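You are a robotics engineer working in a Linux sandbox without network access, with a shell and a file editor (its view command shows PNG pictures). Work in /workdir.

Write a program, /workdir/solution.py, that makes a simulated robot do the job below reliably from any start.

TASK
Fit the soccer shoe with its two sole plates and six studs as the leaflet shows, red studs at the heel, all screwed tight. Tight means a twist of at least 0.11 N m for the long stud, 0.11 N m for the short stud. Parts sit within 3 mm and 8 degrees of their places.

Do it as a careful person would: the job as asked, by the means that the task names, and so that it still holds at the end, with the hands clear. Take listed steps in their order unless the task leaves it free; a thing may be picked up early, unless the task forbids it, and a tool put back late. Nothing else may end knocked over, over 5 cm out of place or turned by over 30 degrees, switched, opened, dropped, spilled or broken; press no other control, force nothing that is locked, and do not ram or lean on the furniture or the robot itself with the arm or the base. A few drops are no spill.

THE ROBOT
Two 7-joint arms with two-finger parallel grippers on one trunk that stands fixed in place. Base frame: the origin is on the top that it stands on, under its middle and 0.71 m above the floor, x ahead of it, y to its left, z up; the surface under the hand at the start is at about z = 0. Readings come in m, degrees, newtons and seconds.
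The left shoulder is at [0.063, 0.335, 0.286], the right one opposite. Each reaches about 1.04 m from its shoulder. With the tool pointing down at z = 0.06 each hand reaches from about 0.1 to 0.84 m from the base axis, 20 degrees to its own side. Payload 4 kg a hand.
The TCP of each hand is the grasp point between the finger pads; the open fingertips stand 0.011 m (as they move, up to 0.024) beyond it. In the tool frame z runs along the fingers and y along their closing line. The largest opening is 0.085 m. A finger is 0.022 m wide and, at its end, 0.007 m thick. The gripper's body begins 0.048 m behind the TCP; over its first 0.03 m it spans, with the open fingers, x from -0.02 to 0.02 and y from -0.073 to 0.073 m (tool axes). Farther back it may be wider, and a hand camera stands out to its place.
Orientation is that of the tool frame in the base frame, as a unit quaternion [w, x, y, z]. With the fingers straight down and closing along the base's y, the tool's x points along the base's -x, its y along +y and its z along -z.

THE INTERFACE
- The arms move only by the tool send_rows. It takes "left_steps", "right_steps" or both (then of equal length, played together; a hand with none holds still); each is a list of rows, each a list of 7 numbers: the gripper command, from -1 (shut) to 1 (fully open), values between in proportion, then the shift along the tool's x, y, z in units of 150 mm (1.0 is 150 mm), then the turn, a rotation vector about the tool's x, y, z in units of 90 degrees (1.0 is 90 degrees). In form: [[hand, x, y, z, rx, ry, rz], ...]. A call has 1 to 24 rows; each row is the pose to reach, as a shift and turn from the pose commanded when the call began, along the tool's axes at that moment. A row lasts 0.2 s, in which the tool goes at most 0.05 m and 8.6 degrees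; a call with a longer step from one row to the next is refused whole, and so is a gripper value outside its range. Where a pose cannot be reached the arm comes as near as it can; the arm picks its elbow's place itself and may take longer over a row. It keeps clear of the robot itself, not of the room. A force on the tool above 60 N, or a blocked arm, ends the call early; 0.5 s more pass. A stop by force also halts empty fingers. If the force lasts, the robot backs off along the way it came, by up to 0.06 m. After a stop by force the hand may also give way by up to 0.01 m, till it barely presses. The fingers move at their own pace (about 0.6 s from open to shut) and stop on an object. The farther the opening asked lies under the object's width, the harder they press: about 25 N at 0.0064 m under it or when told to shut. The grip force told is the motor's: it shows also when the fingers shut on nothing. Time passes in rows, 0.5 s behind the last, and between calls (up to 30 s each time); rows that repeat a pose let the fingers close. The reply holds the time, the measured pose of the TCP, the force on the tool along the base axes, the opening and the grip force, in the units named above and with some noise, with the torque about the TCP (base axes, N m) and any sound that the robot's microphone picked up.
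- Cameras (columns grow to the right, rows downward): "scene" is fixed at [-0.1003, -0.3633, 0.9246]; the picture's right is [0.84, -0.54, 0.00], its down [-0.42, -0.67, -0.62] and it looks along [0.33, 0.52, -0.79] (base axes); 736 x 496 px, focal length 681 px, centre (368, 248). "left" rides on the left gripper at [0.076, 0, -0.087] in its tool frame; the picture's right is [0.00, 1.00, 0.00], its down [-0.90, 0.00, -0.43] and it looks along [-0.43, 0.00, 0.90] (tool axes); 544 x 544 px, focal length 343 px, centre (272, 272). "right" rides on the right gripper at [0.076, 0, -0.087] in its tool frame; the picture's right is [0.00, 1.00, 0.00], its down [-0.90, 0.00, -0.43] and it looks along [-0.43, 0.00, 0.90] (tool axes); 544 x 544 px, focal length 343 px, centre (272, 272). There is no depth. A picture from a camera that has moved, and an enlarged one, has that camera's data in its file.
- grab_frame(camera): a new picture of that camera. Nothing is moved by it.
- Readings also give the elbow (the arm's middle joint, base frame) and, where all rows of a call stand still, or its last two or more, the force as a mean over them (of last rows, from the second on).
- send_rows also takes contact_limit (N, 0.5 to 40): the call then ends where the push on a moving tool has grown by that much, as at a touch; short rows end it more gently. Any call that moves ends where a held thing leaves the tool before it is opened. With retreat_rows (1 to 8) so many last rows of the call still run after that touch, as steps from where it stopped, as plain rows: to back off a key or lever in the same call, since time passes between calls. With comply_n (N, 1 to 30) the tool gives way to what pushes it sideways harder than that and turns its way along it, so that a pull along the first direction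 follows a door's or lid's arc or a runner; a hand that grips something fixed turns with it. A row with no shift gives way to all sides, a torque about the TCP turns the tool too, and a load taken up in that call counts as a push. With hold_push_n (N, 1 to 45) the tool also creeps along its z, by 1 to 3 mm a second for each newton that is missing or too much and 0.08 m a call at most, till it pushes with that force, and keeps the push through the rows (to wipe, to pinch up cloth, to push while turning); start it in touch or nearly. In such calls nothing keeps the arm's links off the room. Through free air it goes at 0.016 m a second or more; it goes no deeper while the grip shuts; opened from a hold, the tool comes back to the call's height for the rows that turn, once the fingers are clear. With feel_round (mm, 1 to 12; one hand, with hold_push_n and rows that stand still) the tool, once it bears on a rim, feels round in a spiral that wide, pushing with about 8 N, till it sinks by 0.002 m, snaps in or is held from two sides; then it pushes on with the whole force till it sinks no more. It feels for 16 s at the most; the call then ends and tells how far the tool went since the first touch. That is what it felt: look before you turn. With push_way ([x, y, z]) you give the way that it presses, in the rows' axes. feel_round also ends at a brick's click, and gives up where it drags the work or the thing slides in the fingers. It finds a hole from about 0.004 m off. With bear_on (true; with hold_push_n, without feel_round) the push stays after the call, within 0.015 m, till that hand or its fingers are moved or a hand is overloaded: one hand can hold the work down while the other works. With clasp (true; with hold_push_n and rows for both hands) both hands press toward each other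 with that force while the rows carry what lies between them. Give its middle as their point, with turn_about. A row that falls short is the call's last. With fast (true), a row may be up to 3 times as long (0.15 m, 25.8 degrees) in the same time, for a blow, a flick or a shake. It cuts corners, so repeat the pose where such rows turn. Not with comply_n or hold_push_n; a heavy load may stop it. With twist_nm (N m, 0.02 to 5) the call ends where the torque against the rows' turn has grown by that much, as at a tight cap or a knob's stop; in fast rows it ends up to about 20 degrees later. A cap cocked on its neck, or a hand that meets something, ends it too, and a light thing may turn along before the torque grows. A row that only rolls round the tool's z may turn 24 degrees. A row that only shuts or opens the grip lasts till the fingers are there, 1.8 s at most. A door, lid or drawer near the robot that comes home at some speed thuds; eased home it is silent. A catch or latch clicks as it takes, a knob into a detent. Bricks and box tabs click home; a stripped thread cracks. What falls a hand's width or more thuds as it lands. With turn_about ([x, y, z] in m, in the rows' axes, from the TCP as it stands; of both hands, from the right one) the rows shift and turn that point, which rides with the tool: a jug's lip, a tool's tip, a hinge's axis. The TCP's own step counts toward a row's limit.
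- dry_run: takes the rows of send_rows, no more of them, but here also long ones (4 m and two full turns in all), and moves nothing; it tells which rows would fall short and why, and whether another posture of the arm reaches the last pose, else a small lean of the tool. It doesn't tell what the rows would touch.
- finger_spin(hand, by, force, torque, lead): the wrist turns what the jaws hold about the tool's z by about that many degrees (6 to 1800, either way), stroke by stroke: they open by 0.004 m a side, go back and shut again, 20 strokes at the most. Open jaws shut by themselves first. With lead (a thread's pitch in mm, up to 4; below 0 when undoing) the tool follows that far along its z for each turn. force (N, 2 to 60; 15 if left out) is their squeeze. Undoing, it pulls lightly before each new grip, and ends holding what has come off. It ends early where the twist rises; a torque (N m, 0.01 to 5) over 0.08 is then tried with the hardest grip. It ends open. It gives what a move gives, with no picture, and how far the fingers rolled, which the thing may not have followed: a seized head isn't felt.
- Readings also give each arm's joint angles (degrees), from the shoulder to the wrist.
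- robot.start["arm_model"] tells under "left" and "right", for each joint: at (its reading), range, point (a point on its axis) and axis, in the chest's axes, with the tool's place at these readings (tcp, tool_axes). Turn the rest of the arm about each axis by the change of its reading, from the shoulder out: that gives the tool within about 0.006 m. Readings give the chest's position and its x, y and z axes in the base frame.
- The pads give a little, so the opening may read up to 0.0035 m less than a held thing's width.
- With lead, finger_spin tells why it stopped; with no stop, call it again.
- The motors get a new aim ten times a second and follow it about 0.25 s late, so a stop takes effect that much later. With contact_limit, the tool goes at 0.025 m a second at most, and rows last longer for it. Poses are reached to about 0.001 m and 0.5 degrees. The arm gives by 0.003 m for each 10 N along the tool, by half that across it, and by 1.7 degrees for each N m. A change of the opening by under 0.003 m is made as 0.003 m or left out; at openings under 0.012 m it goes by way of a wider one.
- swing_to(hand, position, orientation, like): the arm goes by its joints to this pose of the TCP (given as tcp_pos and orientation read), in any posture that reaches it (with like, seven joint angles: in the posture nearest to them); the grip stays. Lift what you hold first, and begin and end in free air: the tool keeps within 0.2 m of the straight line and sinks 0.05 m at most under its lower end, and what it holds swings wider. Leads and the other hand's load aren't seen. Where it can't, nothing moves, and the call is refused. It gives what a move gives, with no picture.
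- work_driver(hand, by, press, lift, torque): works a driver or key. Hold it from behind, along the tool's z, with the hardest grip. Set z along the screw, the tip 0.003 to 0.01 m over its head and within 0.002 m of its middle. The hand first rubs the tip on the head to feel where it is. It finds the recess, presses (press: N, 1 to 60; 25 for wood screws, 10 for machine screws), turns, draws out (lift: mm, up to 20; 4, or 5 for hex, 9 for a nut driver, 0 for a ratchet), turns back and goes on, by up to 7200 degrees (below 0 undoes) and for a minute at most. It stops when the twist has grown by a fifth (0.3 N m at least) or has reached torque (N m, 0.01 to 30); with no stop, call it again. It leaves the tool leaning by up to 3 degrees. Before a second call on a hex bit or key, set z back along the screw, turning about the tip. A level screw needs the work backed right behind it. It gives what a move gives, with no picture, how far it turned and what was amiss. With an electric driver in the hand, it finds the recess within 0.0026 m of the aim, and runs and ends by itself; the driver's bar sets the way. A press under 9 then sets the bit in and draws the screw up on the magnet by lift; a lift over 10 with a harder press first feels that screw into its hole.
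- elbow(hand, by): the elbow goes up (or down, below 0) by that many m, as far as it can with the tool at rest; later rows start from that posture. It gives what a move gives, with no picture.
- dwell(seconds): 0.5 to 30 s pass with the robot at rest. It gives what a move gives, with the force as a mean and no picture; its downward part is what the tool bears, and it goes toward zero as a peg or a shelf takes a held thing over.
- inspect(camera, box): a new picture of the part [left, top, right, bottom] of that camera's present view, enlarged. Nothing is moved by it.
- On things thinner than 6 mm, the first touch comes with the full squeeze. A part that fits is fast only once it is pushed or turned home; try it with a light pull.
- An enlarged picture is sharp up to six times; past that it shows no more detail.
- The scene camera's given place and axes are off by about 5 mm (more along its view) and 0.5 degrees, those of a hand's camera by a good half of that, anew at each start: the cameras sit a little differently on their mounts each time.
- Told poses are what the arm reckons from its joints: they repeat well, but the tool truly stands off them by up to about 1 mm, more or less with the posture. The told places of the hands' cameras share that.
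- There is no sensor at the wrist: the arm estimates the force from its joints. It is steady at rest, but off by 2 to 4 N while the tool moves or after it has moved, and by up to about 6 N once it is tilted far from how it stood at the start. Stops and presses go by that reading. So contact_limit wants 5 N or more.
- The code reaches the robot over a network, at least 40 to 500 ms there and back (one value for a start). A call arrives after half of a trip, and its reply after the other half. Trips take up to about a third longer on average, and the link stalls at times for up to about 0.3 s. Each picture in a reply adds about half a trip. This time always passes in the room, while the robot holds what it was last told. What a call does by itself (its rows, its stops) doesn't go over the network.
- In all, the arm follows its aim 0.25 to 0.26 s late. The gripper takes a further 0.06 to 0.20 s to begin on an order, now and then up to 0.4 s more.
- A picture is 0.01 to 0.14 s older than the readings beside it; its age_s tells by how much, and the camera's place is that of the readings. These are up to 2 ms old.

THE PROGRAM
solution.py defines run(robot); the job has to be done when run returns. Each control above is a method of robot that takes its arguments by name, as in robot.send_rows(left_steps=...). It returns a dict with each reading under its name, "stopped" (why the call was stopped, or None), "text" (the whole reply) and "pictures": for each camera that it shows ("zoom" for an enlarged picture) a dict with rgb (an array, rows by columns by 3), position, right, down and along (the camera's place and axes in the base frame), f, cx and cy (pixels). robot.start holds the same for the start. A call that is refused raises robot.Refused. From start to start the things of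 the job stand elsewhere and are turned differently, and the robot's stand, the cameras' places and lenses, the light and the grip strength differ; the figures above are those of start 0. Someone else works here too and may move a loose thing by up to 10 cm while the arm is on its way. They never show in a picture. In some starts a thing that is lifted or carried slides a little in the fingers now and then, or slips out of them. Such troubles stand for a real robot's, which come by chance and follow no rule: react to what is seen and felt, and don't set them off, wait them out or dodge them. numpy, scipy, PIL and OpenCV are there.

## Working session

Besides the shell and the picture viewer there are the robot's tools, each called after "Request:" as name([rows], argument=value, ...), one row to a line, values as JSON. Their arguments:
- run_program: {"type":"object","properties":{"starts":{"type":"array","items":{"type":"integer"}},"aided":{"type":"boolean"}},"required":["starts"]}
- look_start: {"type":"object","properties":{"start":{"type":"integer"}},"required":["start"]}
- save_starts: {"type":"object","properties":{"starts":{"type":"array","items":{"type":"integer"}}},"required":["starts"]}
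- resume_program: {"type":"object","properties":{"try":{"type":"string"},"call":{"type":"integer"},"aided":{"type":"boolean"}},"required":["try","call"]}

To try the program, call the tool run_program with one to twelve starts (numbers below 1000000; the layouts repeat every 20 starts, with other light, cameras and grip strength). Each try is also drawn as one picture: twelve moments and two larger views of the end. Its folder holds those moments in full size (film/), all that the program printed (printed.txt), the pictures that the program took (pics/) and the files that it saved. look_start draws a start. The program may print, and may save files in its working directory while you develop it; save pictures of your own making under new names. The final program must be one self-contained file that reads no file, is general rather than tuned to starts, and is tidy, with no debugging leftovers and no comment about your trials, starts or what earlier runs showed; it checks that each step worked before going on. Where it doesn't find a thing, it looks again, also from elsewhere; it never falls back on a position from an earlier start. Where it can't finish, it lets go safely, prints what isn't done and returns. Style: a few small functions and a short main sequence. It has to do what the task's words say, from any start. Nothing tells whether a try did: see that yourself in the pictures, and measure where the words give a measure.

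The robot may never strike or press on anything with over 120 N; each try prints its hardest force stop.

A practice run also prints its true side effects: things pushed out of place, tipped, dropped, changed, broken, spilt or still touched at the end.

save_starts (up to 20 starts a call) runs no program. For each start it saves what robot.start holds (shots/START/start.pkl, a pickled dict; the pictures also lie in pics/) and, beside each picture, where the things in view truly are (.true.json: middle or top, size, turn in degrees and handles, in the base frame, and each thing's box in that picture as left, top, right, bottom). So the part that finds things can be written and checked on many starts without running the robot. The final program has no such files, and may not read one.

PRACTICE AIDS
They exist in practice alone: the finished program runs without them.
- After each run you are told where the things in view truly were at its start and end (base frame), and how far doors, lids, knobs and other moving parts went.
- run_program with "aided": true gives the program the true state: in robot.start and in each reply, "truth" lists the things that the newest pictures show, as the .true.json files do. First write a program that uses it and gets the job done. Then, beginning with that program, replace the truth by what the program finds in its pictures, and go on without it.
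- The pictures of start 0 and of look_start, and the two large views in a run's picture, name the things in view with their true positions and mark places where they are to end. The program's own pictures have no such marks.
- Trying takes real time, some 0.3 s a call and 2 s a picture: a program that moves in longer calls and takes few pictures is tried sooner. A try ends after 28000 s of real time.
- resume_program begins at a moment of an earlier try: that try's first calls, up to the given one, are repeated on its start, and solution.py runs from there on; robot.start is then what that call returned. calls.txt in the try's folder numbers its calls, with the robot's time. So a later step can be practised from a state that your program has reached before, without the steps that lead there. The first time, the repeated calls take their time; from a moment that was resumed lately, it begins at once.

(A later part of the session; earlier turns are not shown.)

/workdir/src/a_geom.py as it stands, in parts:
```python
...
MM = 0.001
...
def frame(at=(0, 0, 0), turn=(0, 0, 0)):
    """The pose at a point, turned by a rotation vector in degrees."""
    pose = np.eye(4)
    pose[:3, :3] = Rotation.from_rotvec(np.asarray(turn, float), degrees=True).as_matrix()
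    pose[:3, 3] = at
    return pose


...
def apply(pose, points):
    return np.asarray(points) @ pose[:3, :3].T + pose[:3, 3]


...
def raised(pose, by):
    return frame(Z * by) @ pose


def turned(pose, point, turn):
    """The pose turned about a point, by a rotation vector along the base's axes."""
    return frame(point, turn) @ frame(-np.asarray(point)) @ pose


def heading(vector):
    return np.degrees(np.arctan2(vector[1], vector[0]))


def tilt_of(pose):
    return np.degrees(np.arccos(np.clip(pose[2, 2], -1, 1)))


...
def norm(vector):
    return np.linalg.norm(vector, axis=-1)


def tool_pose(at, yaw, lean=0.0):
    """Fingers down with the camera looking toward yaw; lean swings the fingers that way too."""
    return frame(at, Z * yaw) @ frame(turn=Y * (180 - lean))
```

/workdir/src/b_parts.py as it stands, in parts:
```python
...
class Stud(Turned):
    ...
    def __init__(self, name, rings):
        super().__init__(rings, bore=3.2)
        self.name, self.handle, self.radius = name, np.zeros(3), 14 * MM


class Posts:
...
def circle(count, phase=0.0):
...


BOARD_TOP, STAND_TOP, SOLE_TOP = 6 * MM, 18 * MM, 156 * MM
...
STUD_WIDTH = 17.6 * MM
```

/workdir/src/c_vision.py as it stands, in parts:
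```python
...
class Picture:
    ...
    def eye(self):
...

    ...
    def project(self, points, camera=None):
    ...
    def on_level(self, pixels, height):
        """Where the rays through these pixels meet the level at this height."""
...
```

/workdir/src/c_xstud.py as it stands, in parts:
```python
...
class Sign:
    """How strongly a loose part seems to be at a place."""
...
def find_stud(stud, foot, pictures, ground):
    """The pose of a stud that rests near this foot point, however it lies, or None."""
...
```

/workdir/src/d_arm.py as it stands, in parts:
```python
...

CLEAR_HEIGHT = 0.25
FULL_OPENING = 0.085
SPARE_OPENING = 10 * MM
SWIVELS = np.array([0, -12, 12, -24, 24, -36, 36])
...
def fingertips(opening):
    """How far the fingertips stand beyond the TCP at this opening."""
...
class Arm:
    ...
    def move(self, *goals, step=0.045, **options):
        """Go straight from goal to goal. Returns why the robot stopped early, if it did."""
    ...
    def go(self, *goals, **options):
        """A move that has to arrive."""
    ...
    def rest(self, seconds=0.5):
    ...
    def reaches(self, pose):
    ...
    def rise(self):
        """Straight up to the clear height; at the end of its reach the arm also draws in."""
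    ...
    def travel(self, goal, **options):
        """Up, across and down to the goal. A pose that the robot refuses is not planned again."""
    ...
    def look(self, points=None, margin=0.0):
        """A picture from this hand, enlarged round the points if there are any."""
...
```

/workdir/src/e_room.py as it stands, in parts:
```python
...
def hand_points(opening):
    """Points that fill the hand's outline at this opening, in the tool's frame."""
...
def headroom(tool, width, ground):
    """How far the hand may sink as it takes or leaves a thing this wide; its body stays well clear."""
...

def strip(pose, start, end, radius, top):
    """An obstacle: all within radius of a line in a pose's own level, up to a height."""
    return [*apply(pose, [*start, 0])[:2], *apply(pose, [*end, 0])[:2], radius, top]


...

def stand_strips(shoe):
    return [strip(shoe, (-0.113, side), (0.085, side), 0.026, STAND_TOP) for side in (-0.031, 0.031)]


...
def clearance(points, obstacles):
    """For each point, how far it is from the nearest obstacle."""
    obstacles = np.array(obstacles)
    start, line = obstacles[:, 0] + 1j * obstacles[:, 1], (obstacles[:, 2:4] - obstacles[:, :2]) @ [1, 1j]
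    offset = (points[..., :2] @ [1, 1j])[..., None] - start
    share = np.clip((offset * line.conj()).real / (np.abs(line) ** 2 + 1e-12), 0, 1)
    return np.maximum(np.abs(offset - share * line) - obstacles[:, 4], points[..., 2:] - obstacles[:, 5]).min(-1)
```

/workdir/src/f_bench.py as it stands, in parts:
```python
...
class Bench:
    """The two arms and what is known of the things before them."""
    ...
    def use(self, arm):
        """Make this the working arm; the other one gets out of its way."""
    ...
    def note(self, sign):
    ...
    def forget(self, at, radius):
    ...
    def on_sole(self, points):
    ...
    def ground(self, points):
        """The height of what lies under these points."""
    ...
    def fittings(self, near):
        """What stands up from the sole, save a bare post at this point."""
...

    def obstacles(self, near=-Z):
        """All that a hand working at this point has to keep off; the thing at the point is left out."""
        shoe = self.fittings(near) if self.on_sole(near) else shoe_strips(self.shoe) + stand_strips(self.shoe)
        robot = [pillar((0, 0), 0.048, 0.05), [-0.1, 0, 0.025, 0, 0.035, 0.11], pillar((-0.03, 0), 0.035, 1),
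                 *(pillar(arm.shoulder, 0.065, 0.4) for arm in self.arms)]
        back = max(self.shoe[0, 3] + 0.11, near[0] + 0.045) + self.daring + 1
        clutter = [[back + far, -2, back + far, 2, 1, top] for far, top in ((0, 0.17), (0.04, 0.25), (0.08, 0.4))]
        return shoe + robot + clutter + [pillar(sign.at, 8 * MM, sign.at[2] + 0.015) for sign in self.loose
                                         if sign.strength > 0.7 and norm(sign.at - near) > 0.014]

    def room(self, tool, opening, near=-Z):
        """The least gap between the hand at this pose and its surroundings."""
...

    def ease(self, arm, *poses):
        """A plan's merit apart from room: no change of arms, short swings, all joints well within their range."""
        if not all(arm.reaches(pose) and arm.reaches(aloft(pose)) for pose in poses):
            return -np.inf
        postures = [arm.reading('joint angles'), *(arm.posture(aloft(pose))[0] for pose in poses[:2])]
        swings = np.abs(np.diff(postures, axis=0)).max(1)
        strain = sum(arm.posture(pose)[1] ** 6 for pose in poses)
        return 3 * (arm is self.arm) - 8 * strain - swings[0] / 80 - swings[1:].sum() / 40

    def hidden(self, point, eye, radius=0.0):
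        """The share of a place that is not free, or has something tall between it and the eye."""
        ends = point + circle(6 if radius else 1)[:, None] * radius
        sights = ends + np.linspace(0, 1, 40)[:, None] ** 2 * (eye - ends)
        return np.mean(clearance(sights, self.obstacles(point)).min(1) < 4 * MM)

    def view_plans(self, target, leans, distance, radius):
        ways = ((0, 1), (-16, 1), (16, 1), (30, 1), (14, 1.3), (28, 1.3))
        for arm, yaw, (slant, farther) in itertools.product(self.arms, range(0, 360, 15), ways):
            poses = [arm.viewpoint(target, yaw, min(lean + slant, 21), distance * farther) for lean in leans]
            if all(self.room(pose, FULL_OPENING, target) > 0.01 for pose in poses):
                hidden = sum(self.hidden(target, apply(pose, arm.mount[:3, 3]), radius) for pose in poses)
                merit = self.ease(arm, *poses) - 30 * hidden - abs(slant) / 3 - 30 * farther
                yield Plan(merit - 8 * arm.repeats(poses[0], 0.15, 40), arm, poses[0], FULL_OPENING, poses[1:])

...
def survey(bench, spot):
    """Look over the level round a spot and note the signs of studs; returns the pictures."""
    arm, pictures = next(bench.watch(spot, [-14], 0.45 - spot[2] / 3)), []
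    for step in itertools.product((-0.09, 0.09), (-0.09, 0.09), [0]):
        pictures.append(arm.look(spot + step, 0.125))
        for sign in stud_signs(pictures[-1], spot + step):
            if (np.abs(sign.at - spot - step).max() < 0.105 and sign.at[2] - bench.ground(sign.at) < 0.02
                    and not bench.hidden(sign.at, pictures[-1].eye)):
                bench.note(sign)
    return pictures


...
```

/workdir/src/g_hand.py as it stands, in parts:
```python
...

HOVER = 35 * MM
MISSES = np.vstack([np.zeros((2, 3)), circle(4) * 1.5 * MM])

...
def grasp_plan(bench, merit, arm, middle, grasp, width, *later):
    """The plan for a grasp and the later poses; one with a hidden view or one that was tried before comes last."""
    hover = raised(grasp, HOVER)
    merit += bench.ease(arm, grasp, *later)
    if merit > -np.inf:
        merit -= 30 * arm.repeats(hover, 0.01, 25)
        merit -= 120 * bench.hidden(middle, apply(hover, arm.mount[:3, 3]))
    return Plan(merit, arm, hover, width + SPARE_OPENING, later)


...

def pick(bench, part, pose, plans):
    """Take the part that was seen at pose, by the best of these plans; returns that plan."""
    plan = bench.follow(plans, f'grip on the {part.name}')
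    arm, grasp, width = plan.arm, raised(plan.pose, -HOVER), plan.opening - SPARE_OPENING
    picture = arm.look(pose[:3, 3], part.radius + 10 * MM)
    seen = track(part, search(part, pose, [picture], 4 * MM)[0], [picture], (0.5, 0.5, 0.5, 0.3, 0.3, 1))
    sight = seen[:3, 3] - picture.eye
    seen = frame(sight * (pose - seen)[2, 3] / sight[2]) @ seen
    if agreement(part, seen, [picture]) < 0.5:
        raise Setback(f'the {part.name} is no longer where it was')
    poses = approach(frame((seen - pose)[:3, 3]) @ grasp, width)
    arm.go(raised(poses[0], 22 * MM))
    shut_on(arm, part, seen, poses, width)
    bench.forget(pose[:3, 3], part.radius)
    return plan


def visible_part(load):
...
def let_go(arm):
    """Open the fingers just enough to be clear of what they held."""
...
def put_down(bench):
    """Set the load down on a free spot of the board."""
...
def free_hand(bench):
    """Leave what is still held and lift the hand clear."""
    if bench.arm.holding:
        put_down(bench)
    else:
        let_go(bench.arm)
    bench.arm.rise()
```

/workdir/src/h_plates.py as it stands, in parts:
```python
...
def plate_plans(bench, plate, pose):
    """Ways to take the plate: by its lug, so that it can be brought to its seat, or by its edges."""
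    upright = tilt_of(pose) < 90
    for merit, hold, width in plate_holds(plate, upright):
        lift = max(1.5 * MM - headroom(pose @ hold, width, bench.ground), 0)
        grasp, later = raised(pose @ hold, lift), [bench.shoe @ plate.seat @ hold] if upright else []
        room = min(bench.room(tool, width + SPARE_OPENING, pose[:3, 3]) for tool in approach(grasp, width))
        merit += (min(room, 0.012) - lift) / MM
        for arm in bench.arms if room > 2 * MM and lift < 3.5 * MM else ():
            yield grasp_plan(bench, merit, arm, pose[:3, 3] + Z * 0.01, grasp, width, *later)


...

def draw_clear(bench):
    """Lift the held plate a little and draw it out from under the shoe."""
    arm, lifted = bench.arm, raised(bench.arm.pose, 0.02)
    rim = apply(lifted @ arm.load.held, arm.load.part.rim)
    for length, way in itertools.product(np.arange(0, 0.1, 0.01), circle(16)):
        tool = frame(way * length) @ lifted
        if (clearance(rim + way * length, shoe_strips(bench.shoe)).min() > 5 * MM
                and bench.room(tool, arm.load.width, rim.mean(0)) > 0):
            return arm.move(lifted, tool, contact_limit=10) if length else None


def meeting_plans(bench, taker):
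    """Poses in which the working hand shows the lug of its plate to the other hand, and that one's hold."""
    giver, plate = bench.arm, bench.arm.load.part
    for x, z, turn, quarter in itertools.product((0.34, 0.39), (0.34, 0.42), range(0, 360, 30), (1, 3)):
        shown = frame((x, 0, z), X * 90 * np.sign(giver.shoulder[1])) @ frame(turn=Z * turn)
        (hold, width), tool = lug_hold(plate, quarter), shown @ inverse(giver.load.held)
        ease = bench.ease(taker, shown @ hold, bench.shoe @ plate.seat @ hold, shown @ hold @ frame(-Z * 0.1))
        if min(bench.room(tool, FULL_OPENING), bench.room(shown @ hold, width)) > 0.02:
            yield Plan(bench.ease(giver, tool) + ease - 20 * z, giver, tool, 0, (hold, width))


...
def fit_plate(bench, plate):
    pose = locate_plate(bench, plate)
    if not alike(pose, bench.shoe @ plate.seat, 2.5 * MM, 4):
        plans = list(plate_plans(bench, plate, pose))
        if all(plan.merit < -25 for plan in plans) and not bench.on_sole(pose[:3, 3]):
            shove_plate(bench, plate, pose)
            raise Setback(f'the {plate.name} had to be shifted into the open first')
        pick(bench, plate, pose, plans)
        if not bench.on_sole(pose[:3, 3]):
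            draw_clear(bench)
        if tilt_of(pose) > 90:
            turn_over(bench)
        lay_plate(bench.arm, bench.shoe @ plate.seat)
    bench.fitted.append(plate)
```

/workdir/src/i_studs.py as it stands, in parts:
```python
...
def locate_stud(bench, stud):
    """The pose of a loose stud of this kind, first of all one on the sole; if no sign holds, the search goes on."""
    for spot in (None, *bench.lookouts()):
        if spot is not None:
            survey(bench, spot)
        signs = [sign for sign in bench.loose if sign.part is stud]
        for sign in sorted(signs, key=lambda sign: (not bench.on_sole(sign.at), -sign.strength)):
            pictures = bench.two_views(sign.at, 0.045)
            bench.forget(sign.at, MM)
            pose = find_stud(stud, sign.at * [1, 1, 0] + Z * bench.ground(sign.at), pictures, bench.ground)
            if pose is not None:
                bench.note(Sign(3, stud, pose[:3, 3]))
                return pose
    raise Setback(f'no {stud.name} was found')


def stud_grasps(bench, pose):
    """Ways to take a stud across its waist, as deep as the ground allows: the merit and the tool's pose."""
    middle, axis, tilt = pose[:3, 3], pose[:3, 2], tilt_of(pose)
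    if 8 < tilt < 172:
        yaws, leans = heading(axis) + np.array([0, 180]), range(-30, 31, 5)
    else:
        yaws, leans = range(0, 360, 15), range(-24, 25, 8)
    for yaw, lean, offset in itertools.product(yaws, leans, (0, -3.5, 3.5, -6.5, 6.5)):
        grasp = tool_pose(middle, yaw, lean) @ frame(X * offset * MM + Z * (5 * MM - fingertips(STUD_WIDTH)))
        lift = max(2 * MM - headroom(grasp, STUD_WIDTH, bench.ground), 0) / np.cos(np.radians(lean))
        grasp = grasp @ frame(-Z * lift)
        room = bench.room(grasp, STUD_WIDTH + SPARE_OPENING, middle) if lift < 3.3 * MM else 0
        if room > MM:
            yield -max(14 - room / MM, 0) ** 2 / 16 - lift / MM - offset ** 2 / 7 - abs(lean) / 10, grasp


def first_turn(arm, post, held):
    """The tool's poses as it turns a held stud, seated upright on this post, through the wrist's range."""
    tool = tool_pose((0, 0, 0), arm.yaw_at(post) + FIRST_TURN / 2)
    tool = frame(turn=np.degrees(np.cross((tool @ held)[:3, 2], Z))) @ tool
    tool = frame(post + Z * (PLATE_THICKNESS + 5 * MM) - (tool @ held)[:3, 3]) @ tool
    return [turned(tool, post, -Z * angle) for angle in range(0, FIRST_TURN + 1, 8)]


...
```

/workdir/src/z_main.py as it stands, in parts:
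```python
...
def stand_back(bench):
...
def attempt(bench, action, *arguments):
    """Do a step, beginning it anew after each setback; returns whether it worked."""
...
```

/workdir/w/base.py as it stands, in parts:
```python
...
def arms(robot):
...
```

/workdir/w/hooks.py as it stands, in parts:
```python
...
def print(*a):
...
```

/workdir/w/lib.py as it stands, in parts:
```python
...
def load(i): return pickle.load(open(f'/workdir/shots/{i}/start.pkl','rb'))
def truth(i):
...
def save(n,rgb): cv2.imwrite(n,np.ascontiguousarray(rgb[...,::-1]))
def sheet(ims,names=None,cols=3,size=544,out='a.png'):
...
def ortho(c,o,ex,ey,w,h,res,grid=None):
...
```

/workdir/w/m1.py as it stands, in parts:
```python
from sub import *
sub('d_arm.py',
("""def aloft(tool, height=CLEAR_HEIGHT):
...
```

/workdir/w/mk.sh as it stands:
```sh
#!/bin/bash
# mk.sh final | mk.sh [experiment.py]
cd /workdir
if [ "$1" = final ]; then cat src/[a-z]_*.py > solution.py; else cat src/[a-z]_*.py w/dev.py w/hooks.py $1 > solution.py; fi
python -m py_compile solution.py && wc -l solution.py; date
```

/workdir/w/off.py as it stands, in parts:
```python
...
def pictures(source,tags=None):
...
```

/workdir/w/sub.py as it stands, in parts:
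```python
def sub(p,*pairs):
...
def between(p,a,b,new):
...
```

View /workdir/w/a.png

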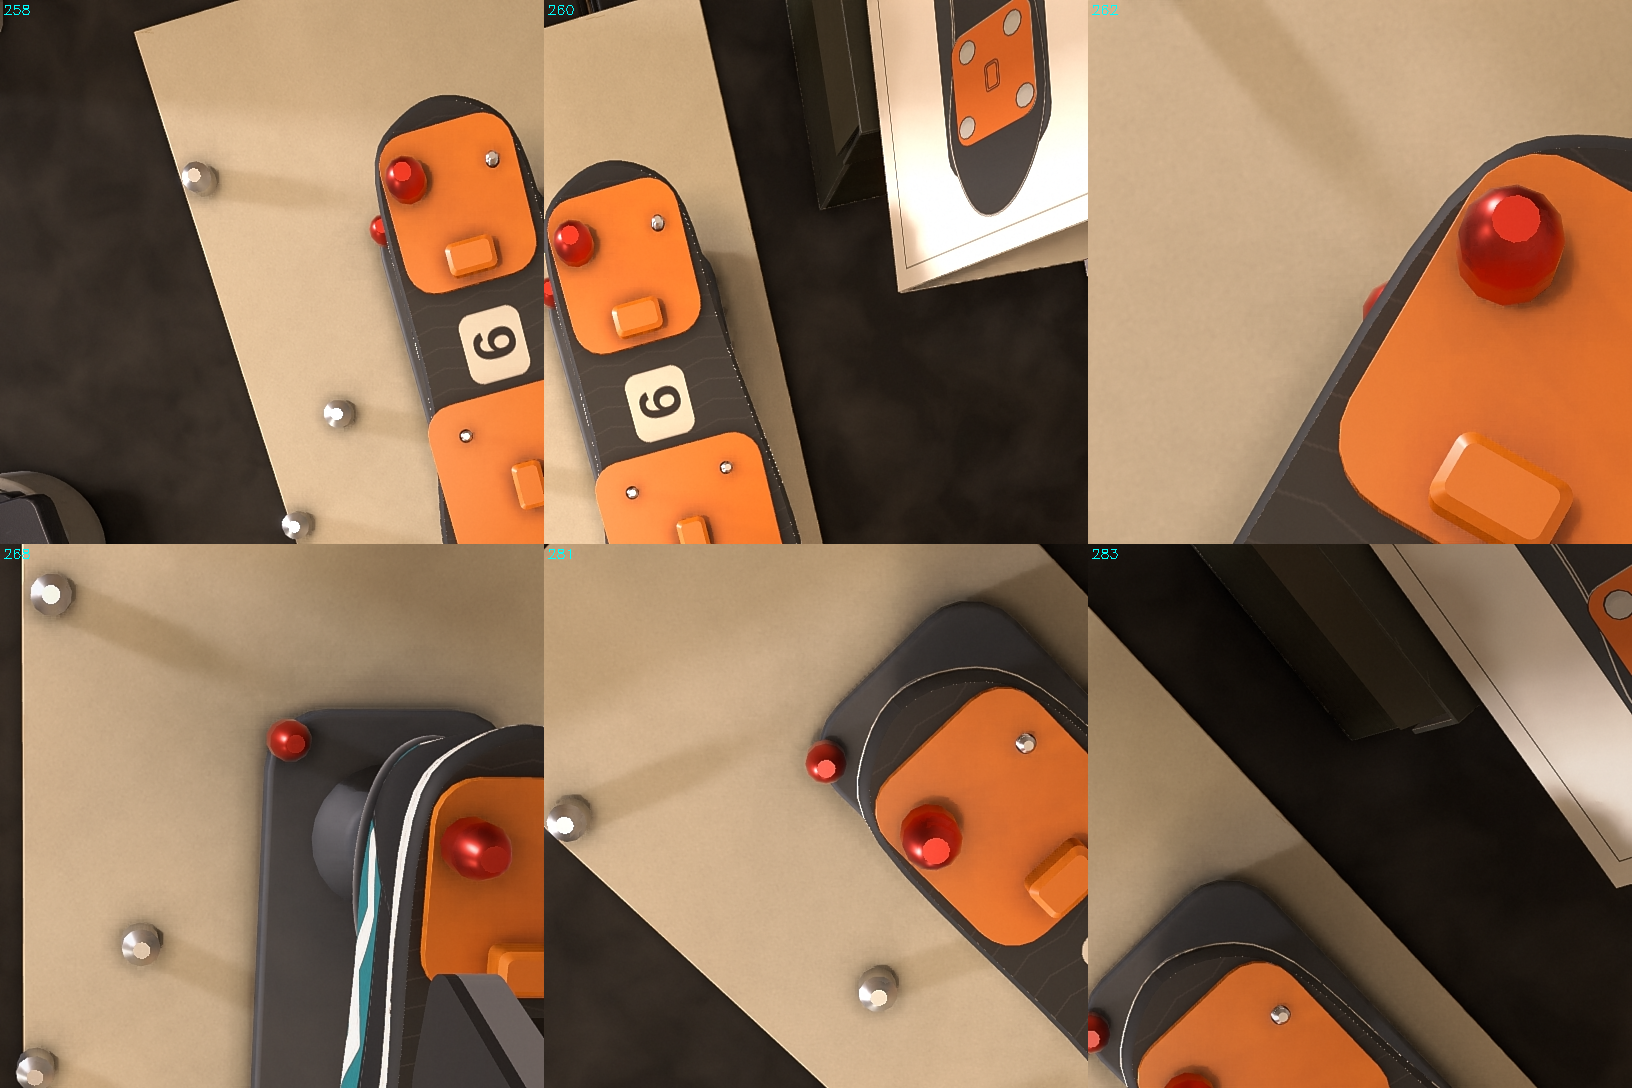

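```bash
cd /workdir; grep -h -B1 "stud slipped" runs/0{1,2}*/log.txt runs/01*/printed.txt | cut -c1-170; grep -h "Setback" runs/01[5-9]*/printed.txt runs/020*/printed.txt | sed -E 's/^#[0-9]+ //; s/\[.*//' | sort | uniq -c | sort -rn | head -20; cat > w/t33.py <<'E'
from off import *
ims=[]
for s in (0,4,8,13):
    c=load(s)['pictures']['scene']; t=[t for t in truth(s) if 'clamped' in t['name']][0]; x,y,_=t['centre']
    ims.append(ortho(c,[x,y+0.17,0.2],[0,-1,0],[0,0,-1],0.34,0.2,0.0005,0.02))
print(t)
save('a.png',np.vstack([np.hstack(ims[:2]),np.hstack(ims[2:])]))
E
cd w; python t33.py
```

```text
#123 [237.3] rise r p=[193.4 204.5 206. ] F=[-0.3, 2.1, 0.2] w=0.0 q7=59.1 stopped in row 5 (right hand): the held thing left the tool; the commanded pose is now the meas
Setback: the red stud slipped out of the fingers
--
#134 [249.5] travel l p=[ 232.8 -229.    54.4] F=[0.7, 0.1, 0.7] w=0.0 q7=9.8 stopped in row 5 (left hand): the held thing left the tool; the commanded pose is now the me
Setback: the red stud slipped out of the fingers
     14 Setback: there is no grip on the heel plate within reach
     12 Setback: the red stud did not come to stand
     11 Setback: the red stud is no longer where it was
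     10 Setback: the heel plate was not found
      5 Setback: the grey stud is not on its post
      4 Setback: the heel plate slipped out of the fingers
      4 Setback: the grey stud is no longer where it was
      4 Setback: the fingers did not shut on the forefoot plate
      3 Setback: the right hand found no way to 
      3 Setback: the forefoot plate is no longer where it was
      2 Setback: the red stud slipped out of the fingers
      1 Setback: the left hand found no way to 
      1 Setback: the heel plate is no longer where it was
      1 Setback: the heel plate did not go over the posts
      1 Setback: the grey stud did not get tight
      1 Setback: the forefoot plate was not found
      1 Setback: the forefoot plate slipped out of the fingers
{'name': 'clamped soccer shoe', 'centre': [0.342, 0.15, 0.086], 'size': [0.295, 0.11, 0.16], 'yaw': -90.0, 'tilt': 0, 'foot_top_z': [0.006, 0.166], 'box': [242, 95, 544, 232]}grep: runs/01*/log.txt: No such file or directory
```

View /workdir/w/a.png

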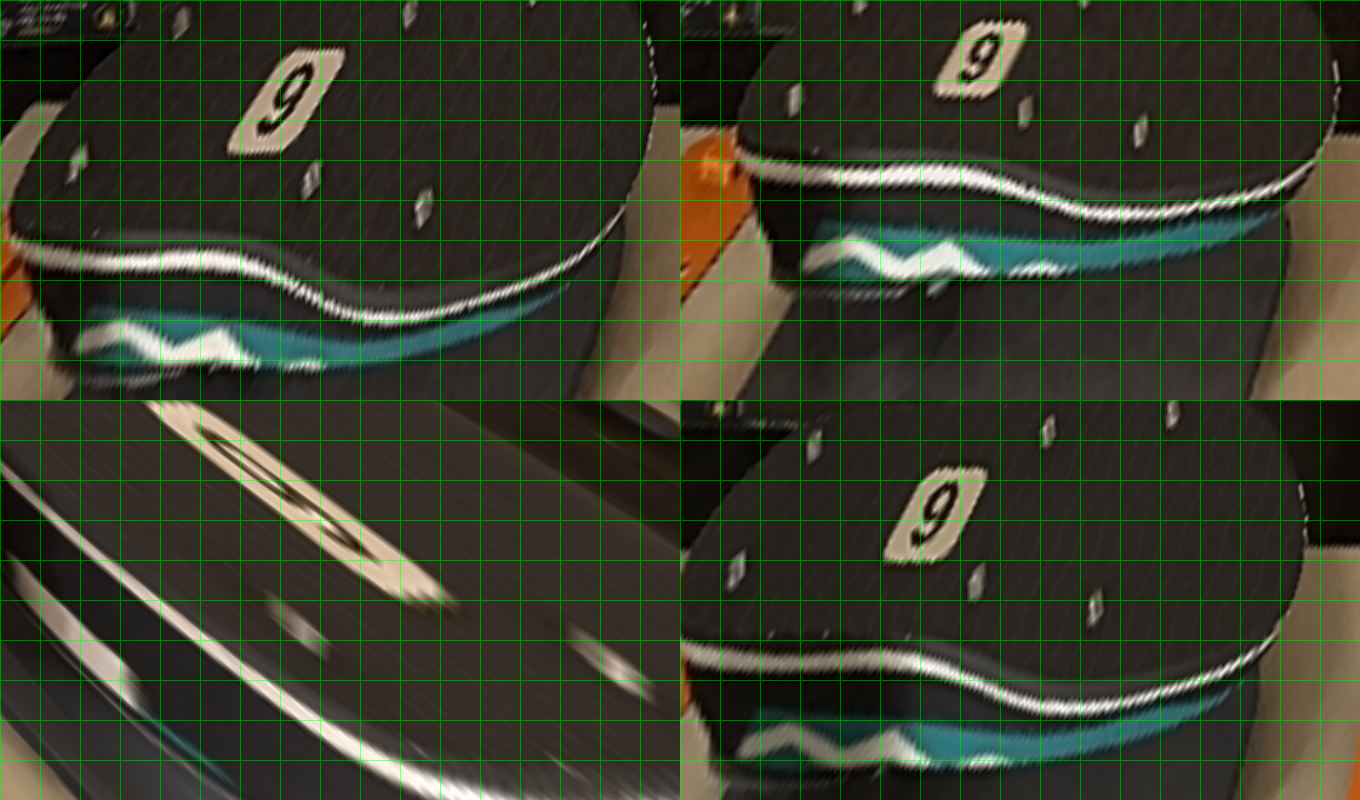

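```bash
cd /workdir/w; cat > e9.py <<'E'

def _run(robot):
    bench=Bench(robot); attempt(bench,locate_shoe); bench.board=frame(bench.shoe[:3,3]*[1,1,0]-X*0.04,Z*-90)
    print(bench.shoe.tolist())
    for arm,(x,y),yaw in ((1,(0.22,-0.12),35),(1,(0.34,-0.26),90),(0,(0.22,0.1),-30),(0,(0.33,0.26),-90),(1,(0.22,0.02),-20),(0,(0.22,-0.04),20)):
        arm=bench.use(bench.arms[arm])
        for lean,z in ((55,0.08),(45,0.09),(35,0.1)):
            goal=tool_pose(bench.shoe[:3,3]*[0,1,0]+[x,y,z],yaw,lean)
            if arm.reaches(goal) and bench.room(goal,0.085)>0.005:
                try: arm.travel(goal,contact_limit=10); arm.rest(); arm.look(); print('seen',x,y,lean); break
                except Setback as e: print(e)
    stand_back(bench)
E
./mk.sh w/e9.py
```

```text
1767 solution.py
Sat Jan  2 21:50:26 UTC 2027
```

Request:
run_program(starts=[2], aided=true)

```text
start 2: the program ran to its end; ended at 163 s after 60 calls; force stops 0; side effects: none; picture: runs/029_start2/film.png
truly, at the start (base frame, m): heel plate middle [0.337, 0.215, 0.013], turned -90.0 degrees; clamped soccer shoe middle [0.342, 0.0, 0.086], turned -90.0 degrees; forefoot plate middle [0.311, -0.222, 0.013], turned 176.0 degrees; long stud middle [0.163, 0.132, 0.01], turned -146.0 degrees; long stud middle [0.156, -0.153, 0.008], turned -77.0 degrees; short stud middle [0.19, 0.189, 0.013], turned -19.0 degrees; short stud middle [0.232, 0.03, 0.013], turned -90.0 degrees; short stud middle [0.183, -0.033, 0.013], turned -156.0 degrees; short stud middle [0.216, -0.089, 0.013], turned 116.0 degrees; stud leaflet middle [0.585, 0.258, 0.264], turned -95.0 degrees; front short carton flap middle [0.525, -0.271, 0.145], turned to -0.0 degrees (shut 0.0, open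 160.0); cream work board middle [0.302, 0.0, 0.003], turned -90.0 degrees; shoe box lid middle [0.65, 0.242, 0.125], turned to -0.0 degrees (shut 0.0, open 165.0); left long carton flap middle [0.678, -0.197, 0.15], turned to 0.0 degrees (shut 0.0, open 160.0)
truly, at the end (base frame, m): heel plate middle [0.337, 0.215, 0.013], turned -90.0 degrees; clamped soccer shoe middle [0.342, 0.0, 0.086], turned -90.0 degrees; forefoot plate middle [0.311, -0.222, 0.013], turned 176.0 degrees; long stud middle [0.163, 0.132, 0.01], turned -146.0 degrees; long stud middle [0.156, -0.153, 0.008], turned -77.0 degrees; short stud middle [0.19, 0.189, 0.013], turned -19.0 degrees; short stud middle [0.232, 0.03, 0.013], turned -90.0 degrees; short stud middle [0.183, -0.033, 0.013], turned -156.0 degrees; short stud middle [0.216, -0.089, 0.013], turned 116.0 degrees; red t-shirt middle [0.224, 0.679, 0.04], its own corners (two of the hem, then the upper outer ends) [[0.305, 0.634, 0.006], [0.137, 0.609, 0.016], [0.16, 0.666, 0.005], [0.26, 0.679, 0.005]], the middle of its top edge [0.137, 0.739, 0.01], 19% lying open; front short carton flap middle [0.525, -0.271, 0.145], turned to -0.0 degrees (shut 0.0, open 160.0); stud leaflet middle [0.585, 0.258, 0.264], turned -95.0 degrees; right long carton flap middle [0.684, -0.33, 0.15], turned to 0.0 degrees (shut 0.0, open 160.0)
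truly, parts that move: front short carton flap turns from 0 (shut) to 160 (open) degrees: -0 at the start, -0 to -0 on the way, -0 at the end; shoe box lid turns from 0 (shut) to 165 (open) degrees: -0 at the start, -0 to -0 on the way, -0 at the end; left long carton flap turns from 0 (shut) to 160 (open) degrees: 0 at the start, 0 to 0 on the way, 0 at the end; right long carton flap turns from 0 (shut) to 160 (open) degrees: 0 at the start, 0 to 0 on the way, 0 at the end
#30 [[-0.0027550834384387213, 0.9999962047504216, 0.0, 0.34153983302145047], [-0.9999962047504216, -0.0027550834384387213, 0.0, -0.0003249754546004169], [0.0, 0.0, 1.0, 0.15633082003160792], [0.0, 0.0, 0.0, 1.0]]
#35 seen 0.34 -0.26 55
#42 seen 0.33 0.26 55
#49 seen 0.22 0.02 45
#57 seen 0.22 -0.04 55
```

```bash
cd /workdir/w; cat > t34.py <<'E'
from off import *
P=pictures('029_start2',['_run']); shoe=frame([.3415,-.0003,0],Z*-90.16)
ims=[]
for p in P:
    im=cv2.resize((255*(p.rgb/255)**0.6).astype(np.uint8),None,fx=1.5,fy=1.5)
    def line(pts,c):
        u=(p.project(apply(shoe,pts))+.5)*1.5; cv2.polylines(im,[np.int32(u)],False,c,1,cv2.LINE_AA)
    for z in (0.018,0.04,0.06,0.08,0.10,0.12,0.14): line([[-0.15,0,z],[0.15,0,z]],(0,255,0))
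    for x in (-.15,-.1,-.05,0,.05,.1,.15): line([[x,0,0.018],[x,0,0.156]],(0,255,0) if x else (255,0,0))
    for z in (0.006,0.018): line([[-.139,-.057,z],[.111,-.057,z],[.111,.057,z],[-.139,.057,z],[-.139,-.057,z]],(255,255,0))
    ims.append(im)
sheet(ims,cols=2,size=816)
E
python t34.py
```

```text
(no output)
```

View /workdir/w/a.png

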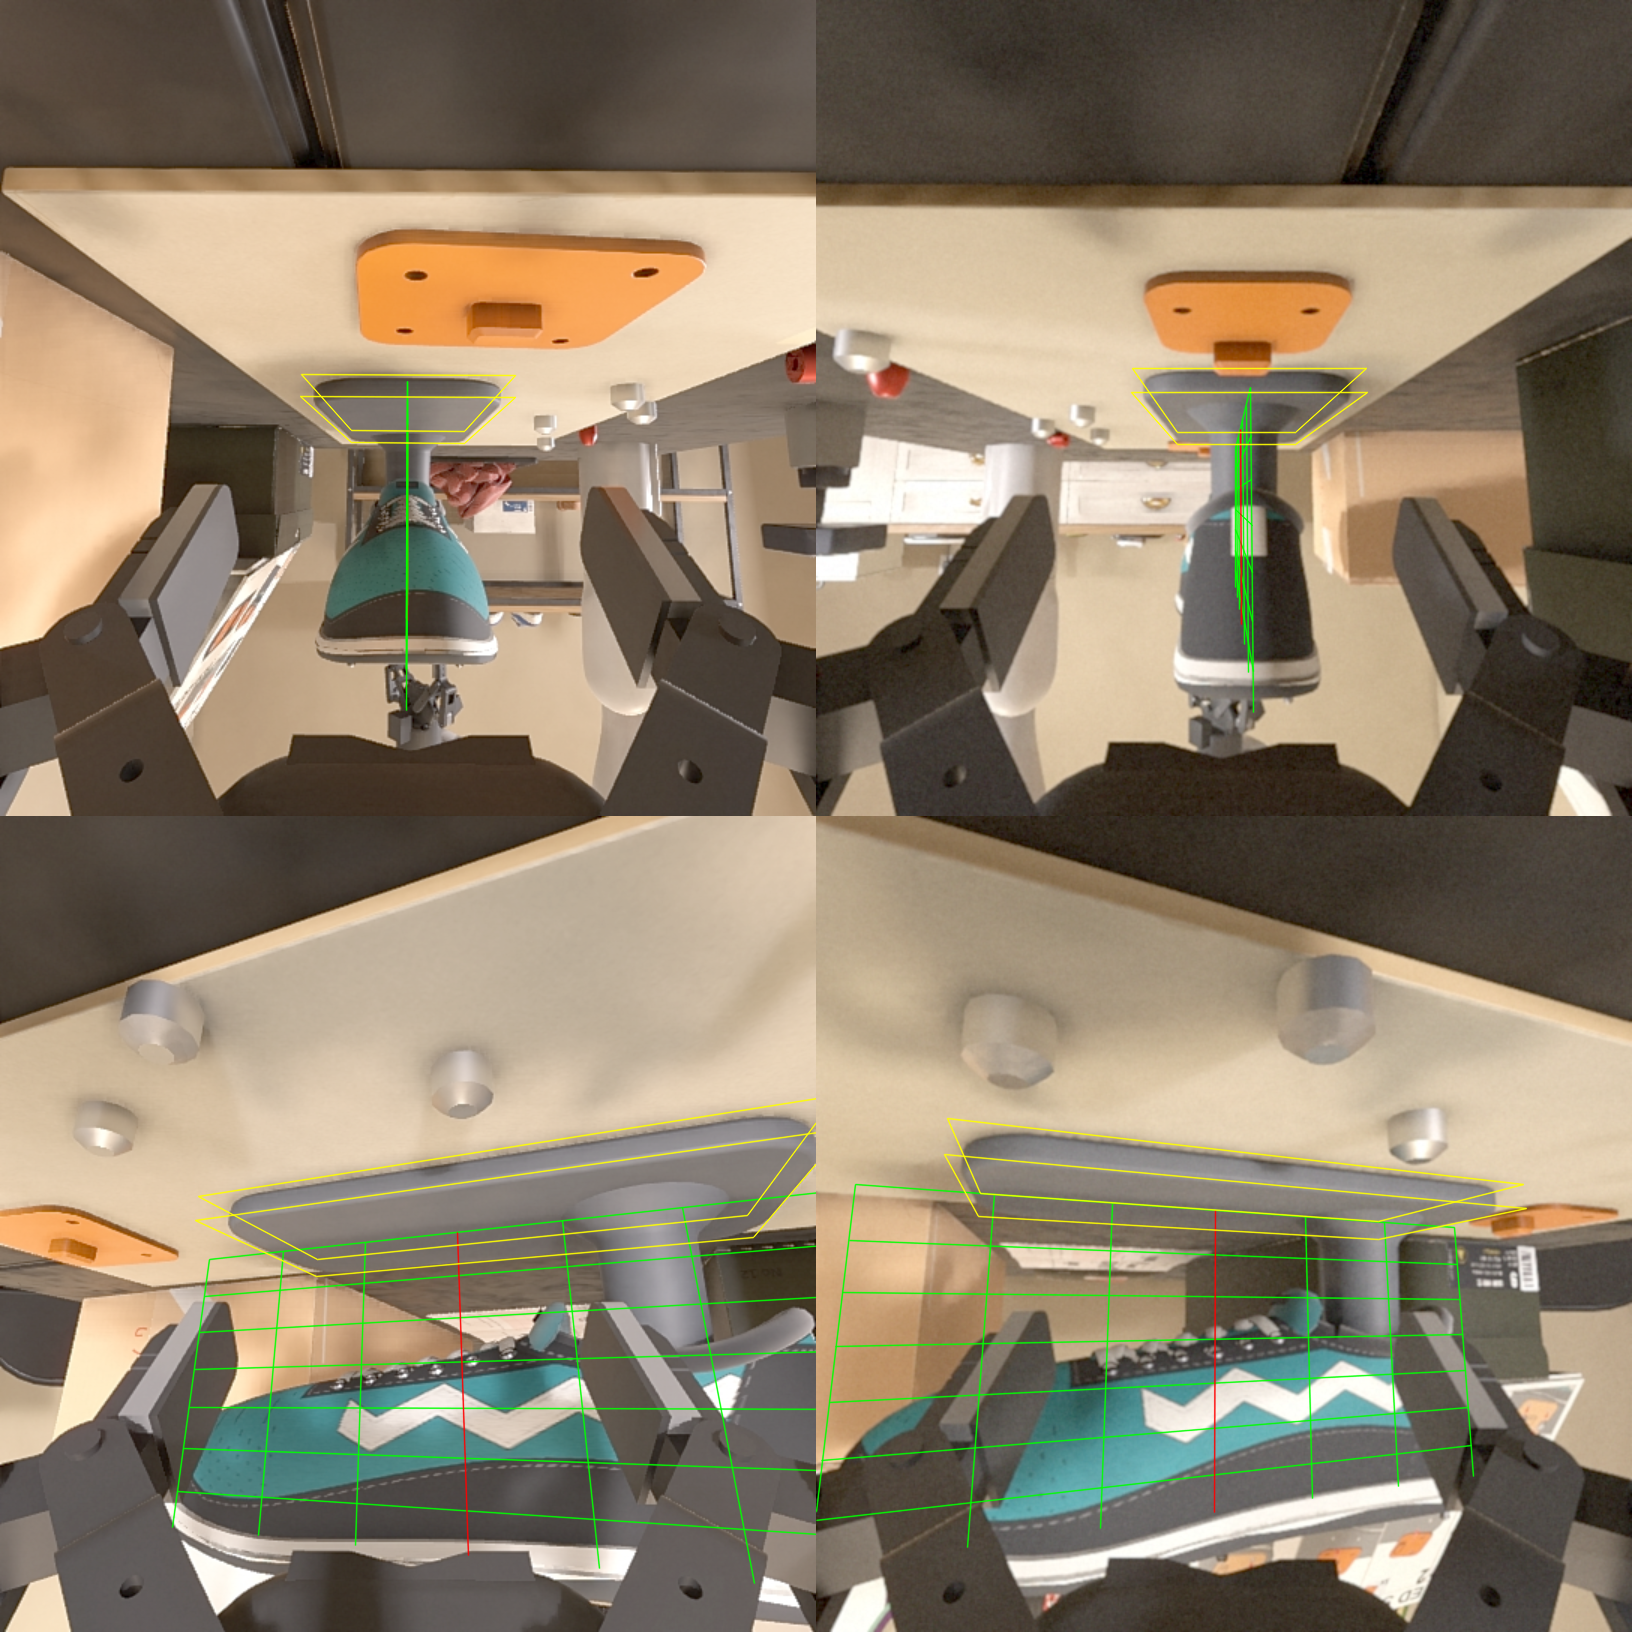

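```bash
cd /workdir/w; cp -r ../src src_029; cat > s2.py <<'E'
from sub import *
sub('a_geom.py',('''def turned(pose''','''def backed(tool, by):
    """The tool's pose drawn back along its fingers till it is this much higher."""
    return tool @ frame(Z * by / tool[2, 2])


def turned(pose'''))
sub('b_parts.py',('''        self.name, self.handle, self.radius = name, np.zeros(3), 14 * MM
''','''        self.name, self.handle, self.radius = name, np.zeros(3), 14 * MM
        self.rim = circle(8) * self.radius
'''))
between('e_room.py','def strip(','def stand_strips','''def strip(pose, start, end, radius, top, bottom=-1):
    """An obstacle: all within radius of a line in a pose's own level, between two heights."""
    return [*apply(pose, [*start, 0])[:2], *apply(pose, [*end, 0])[:2], radius, top, bottom]


def pillar(at, radius, top):
    return strip(np.eye(4), at[:2], at[:2], radius, top)


def shoe_strips(shoe, hollow=False):
    """The shoe with all that lies under it, or if hollow the shoe and its column alone."""
    column = [pillar(apply(shoe, -X * 0.085), *size) for size in ((0.022, 0.1), (0.03, 0.024))]
    parts = ((-0.106, 0, 0.041, 0.06), (0.03, 0.075, 0.054, 0.08), (0.1, 0.108, 0.038, 0.095))
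    return column + [strip(shoe, (start, 0), (end, 0), radius, SOLE_TOP + 0.022, bottom if hollow else -1)
                     for start, end, radius, bottom in parts]


''')
sub('e_room.py',('''    return np.maximum(np.abs(offset - share * line) - obstacles[:, 4], points[..., 2:] - obstacles[:, 5]).min(-1)
''','''    upright = np.maximum(points[..., 2:] - obstacles[:, 5], obstacles[:, 6] - points[..., 2:])
    return np.maximum(np.abs(offset - share * line) - obstacles[:, 4], upright).min(-1)
'''),('0.026, STAND_TOP','0.025, STAND_TOP'))
between('f_bench.py','    def obstacles(','    def ease(','''    def obstacles(self, near=-Z, hollow=False):
        """All that a hand working at this point has to keep off; the thing at the point is left out."""
        shoe = shoe_strips(self.shoe, hollow) + ([] if hollow else stand_strips(self.shoe))
        robot = [pillar((0, 0), 0.048, 0.05), strip(np.eye(4), (-0.1, 0), (0.025, 0), 0.035, 0.11),
                 pillar((-0.03, 0), 0.035, 1), *(pillar(arm.shoulder, 0.065, 0.4) for arm in self.arms)]
        back = frame(X * (max(self.shoe[0, 3] + 0.11, near[0] + 0.045) + self.daring + 1))
        clutter = [strip(back, (far, -2), (far, 2), 1, top) for far, top in ((0, 0.17), (0.04, 0.25), (0.08, 0.4))]
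        studs = [pillar(sign.at, 8 * MM, sign.at[2] + 0.015) for sign in self.loose
                 if sign.strength > 0.7 and norm(sign.at - near) > 0.014]
        return (self.fittings(near) if self.on_sole(near) else shoe) + robot + clutter + studs

    def room(self, tool, opening, near=-Z):
        """The least gap between the hand and its surroundings, as it comes straight down to this pose."""
        return clearance(apply(tool, hand_points(opening)), self.obstacles(near)).min()

    def room_to_grasp(self, grasp, opening, near):
        """The same as it comes down to hover and goes on along its fingers, under the shoe if need be."""
        points = np.vstack([apply(backed(grasp, by), hand_points(opening)) for by in (0, HOVER / 3)])
        return min(clearance(points, self.obstacles(near, hollow=True)).min(),
                   self.room(backed(grasp, HOVER), opening, near))

''')
sub('f_bench.py',('''clearance(sights, self.obstacles(point)).min(1)''','''clearance(sights, self.obstacles(point, hollow=True)).min(1)'''),
('(30, 1), (14, 1.3)','(30, 1), (41, 1), (14, 1.3)'),
('''            if (np.abs(sign.at - spot - step).max() < 0.105 and sign.at[2] - bench.ground(sign.at) < 0.02
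                    and not bench.hidden(sign.at, pictures[-1].eye)):
                bench.note(sign)
''','''            higher = pictures[-1].on_level(pictures[-1].project(sign.at), sign.at[2] + STAND_TOP)
            if bench.ground(higher) == STAND_TOP:
                sign.at = higher
            if (np.abs(sign.at - spot - step).max() < 0.105 and sign.at[2] - bench.ground(sign.at) < 0.02
                    and not bench.hidden(sign.at, pictures[-1].eye)):
                bench.note(sign)
'''))
sub('d_arm.py',('CLEAR_HEIGHT = 0.25\n','CLEAR_HEIGHT = 0.25\nHOVER = 35 * MM\n'))
sub('g_hand.py',('HOVER = 35 * MM\n',''),('hover = raised(grasp, HOVER)','hover = backed(grasp, HOVER)'),
('merit += bench.ease(arm, grasp, *later)','merit += bench.ease(arm, grasp, *later) if arm.reaches(hover) else -np.inf'),
('plan.arm, raised(plan.pose, -HOVER), plan.opening','plan.arm, backed(plan.pose, -HOVER), plan.opening'),
('arm.go(raised(poses[0], 22 * MM))','arm.go(backed(poses[0], 22 * MM))'),
('''    bench.forget(pose[:3, 3], part.radius)
    return plan
''','''    bench.forget(pose[:3, 3], part.radius)
    draw_clear(bench)
    return plan
'''),
('def pick(bench','''def draw_clear(bench):
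    """If the hand or its load is under the shoe, back off a little and draw them out."""
    arm = bench.arm
    rim = apply(arm.load.held, arm.load.part.rim) if arm.load else np.array([Z * fingertips(arm.opening)])

    def is_clear(tool):
        points = apply(tool, np.vstack([rim, hand_points(arm.opening)]))
        return clearance(points, shoe_strips(bench.shoe)).min() > 3 * MM

    if arm.pose[2, 3] < SOLE_TOP / 2 and not is_clear(arm.pose):
        lifted = backed(arm.pose, 0.02)
        for length, way in itertools.product(np.arange(0, 0.1, 0.01), circle(16)):
            tool = frame(way * length) @ lifted
            if is_clear(tool) and bench.room(tool, arm.opening, apply(lifted, rim.mean(0))) > 0:
                return arm.move(lifted, tool, contact_limit=10)


def pick(bench'''),
('''    if bench.arm.holding:
        put_down(bench)
    else:
        let_go(bench.arm)
    bench.arm.rise()
''','''    if not bench.arm.holding:
        let_go(bench.arm)
    draw_clear(bench)
    if bench.arm.holding:
        put_down(bench)
    bench.arm.rise()
'''))
between('h_plates.py','def draw_clear','def meeting_plans','')
sub('h_plates.py',('''        if not bench.on_sole(pose[:3, 3]):
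            draw_clear(bench)
''',''),('bench.room(tool, width + SPARE_OPENING, pose[:3, 3]) for','bench.room_to_grasp(tool, width + SPARE_OPENING, pose[:3, 3]) for'))
sub('i_studs.py',('''            pose = find_stud(stud, sign.at * [1, 1, 0] + Z * bench.ground(sign.at), pictures, bench.ground)
            if pose is not None:
                bench.note(Sign(3, stud, pose[:3, 3]))
                return pose
''','''            for level in dict.fromkeys(bench.ground(sign.at + np.vstack([np.zeros(3), circle(6) * 0.01]))):
                pose = find_stud(stud, sign.at * [1, 1, 0] + Z * level, pictures, bench.ground)
                if pose is not None:
                    bench.note(Sign(3, stud, pose[:3, 3]))
                    return pose
'''))
between('i_studs.py','def stud_grasps','def first_turn','''def stud_holds(stud, pose, cramped):
    """Merit, middle, yaw and width of the holds on a stud; if cramped, a lying one is also held askew or by its ends."""
    middle, axis, tilt = pose[:3, 3], pose[:3, 2], tilt_of(pose)
    if not 8 < tilt < 172:
        yield from ((0, middle, yaw, STUD_WIDTH) for yaw in range(0, 360, 15))
        return
    for turn, skew in itertools.product((0, 180), (0, -12, 12, -24, 24) if cramped else [0]):
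        yield -abs(skew) / 3, middle, heading(axis) + turn + skew, STUD_WIDTH
        if cramped and abs(tilt - 90) < 10:
            ends = stud.heights[[0, -1]]
            yield -abs(skew) / 3, middle + axis * ends.mean(), heading(axis) + 90 + turn + skew, np.ptp(ends)


def stud_grasps(bench, stud, pose, cramped):
    """Ways to take a stud, as deep as the ground allows: the merit, the tool's pose and the width."""
    leans = range(-60, 46, 5) if cramped else range(-30, 31, 5)
    for (merit, middle, yaw, width), lean, offset in itertools.product(stud_holds(stud, pose, cramped), leans,
                                                                       (0, -3.5, 3.5, -6.5, 6.5)):
        grasp = tool_pose(middle, yaw, lean) @ frame(X * offset * MM + Z * (5 * MM - fingertips(width)))
        for lift in np.arange(0, 3.4, 0.8) * MM:
            if headroom(grasp @ frame(-Z * lift), width, bench.ground) > 1.8 * MM:
                break


''')
E
echo
```

```text
(no output)
```

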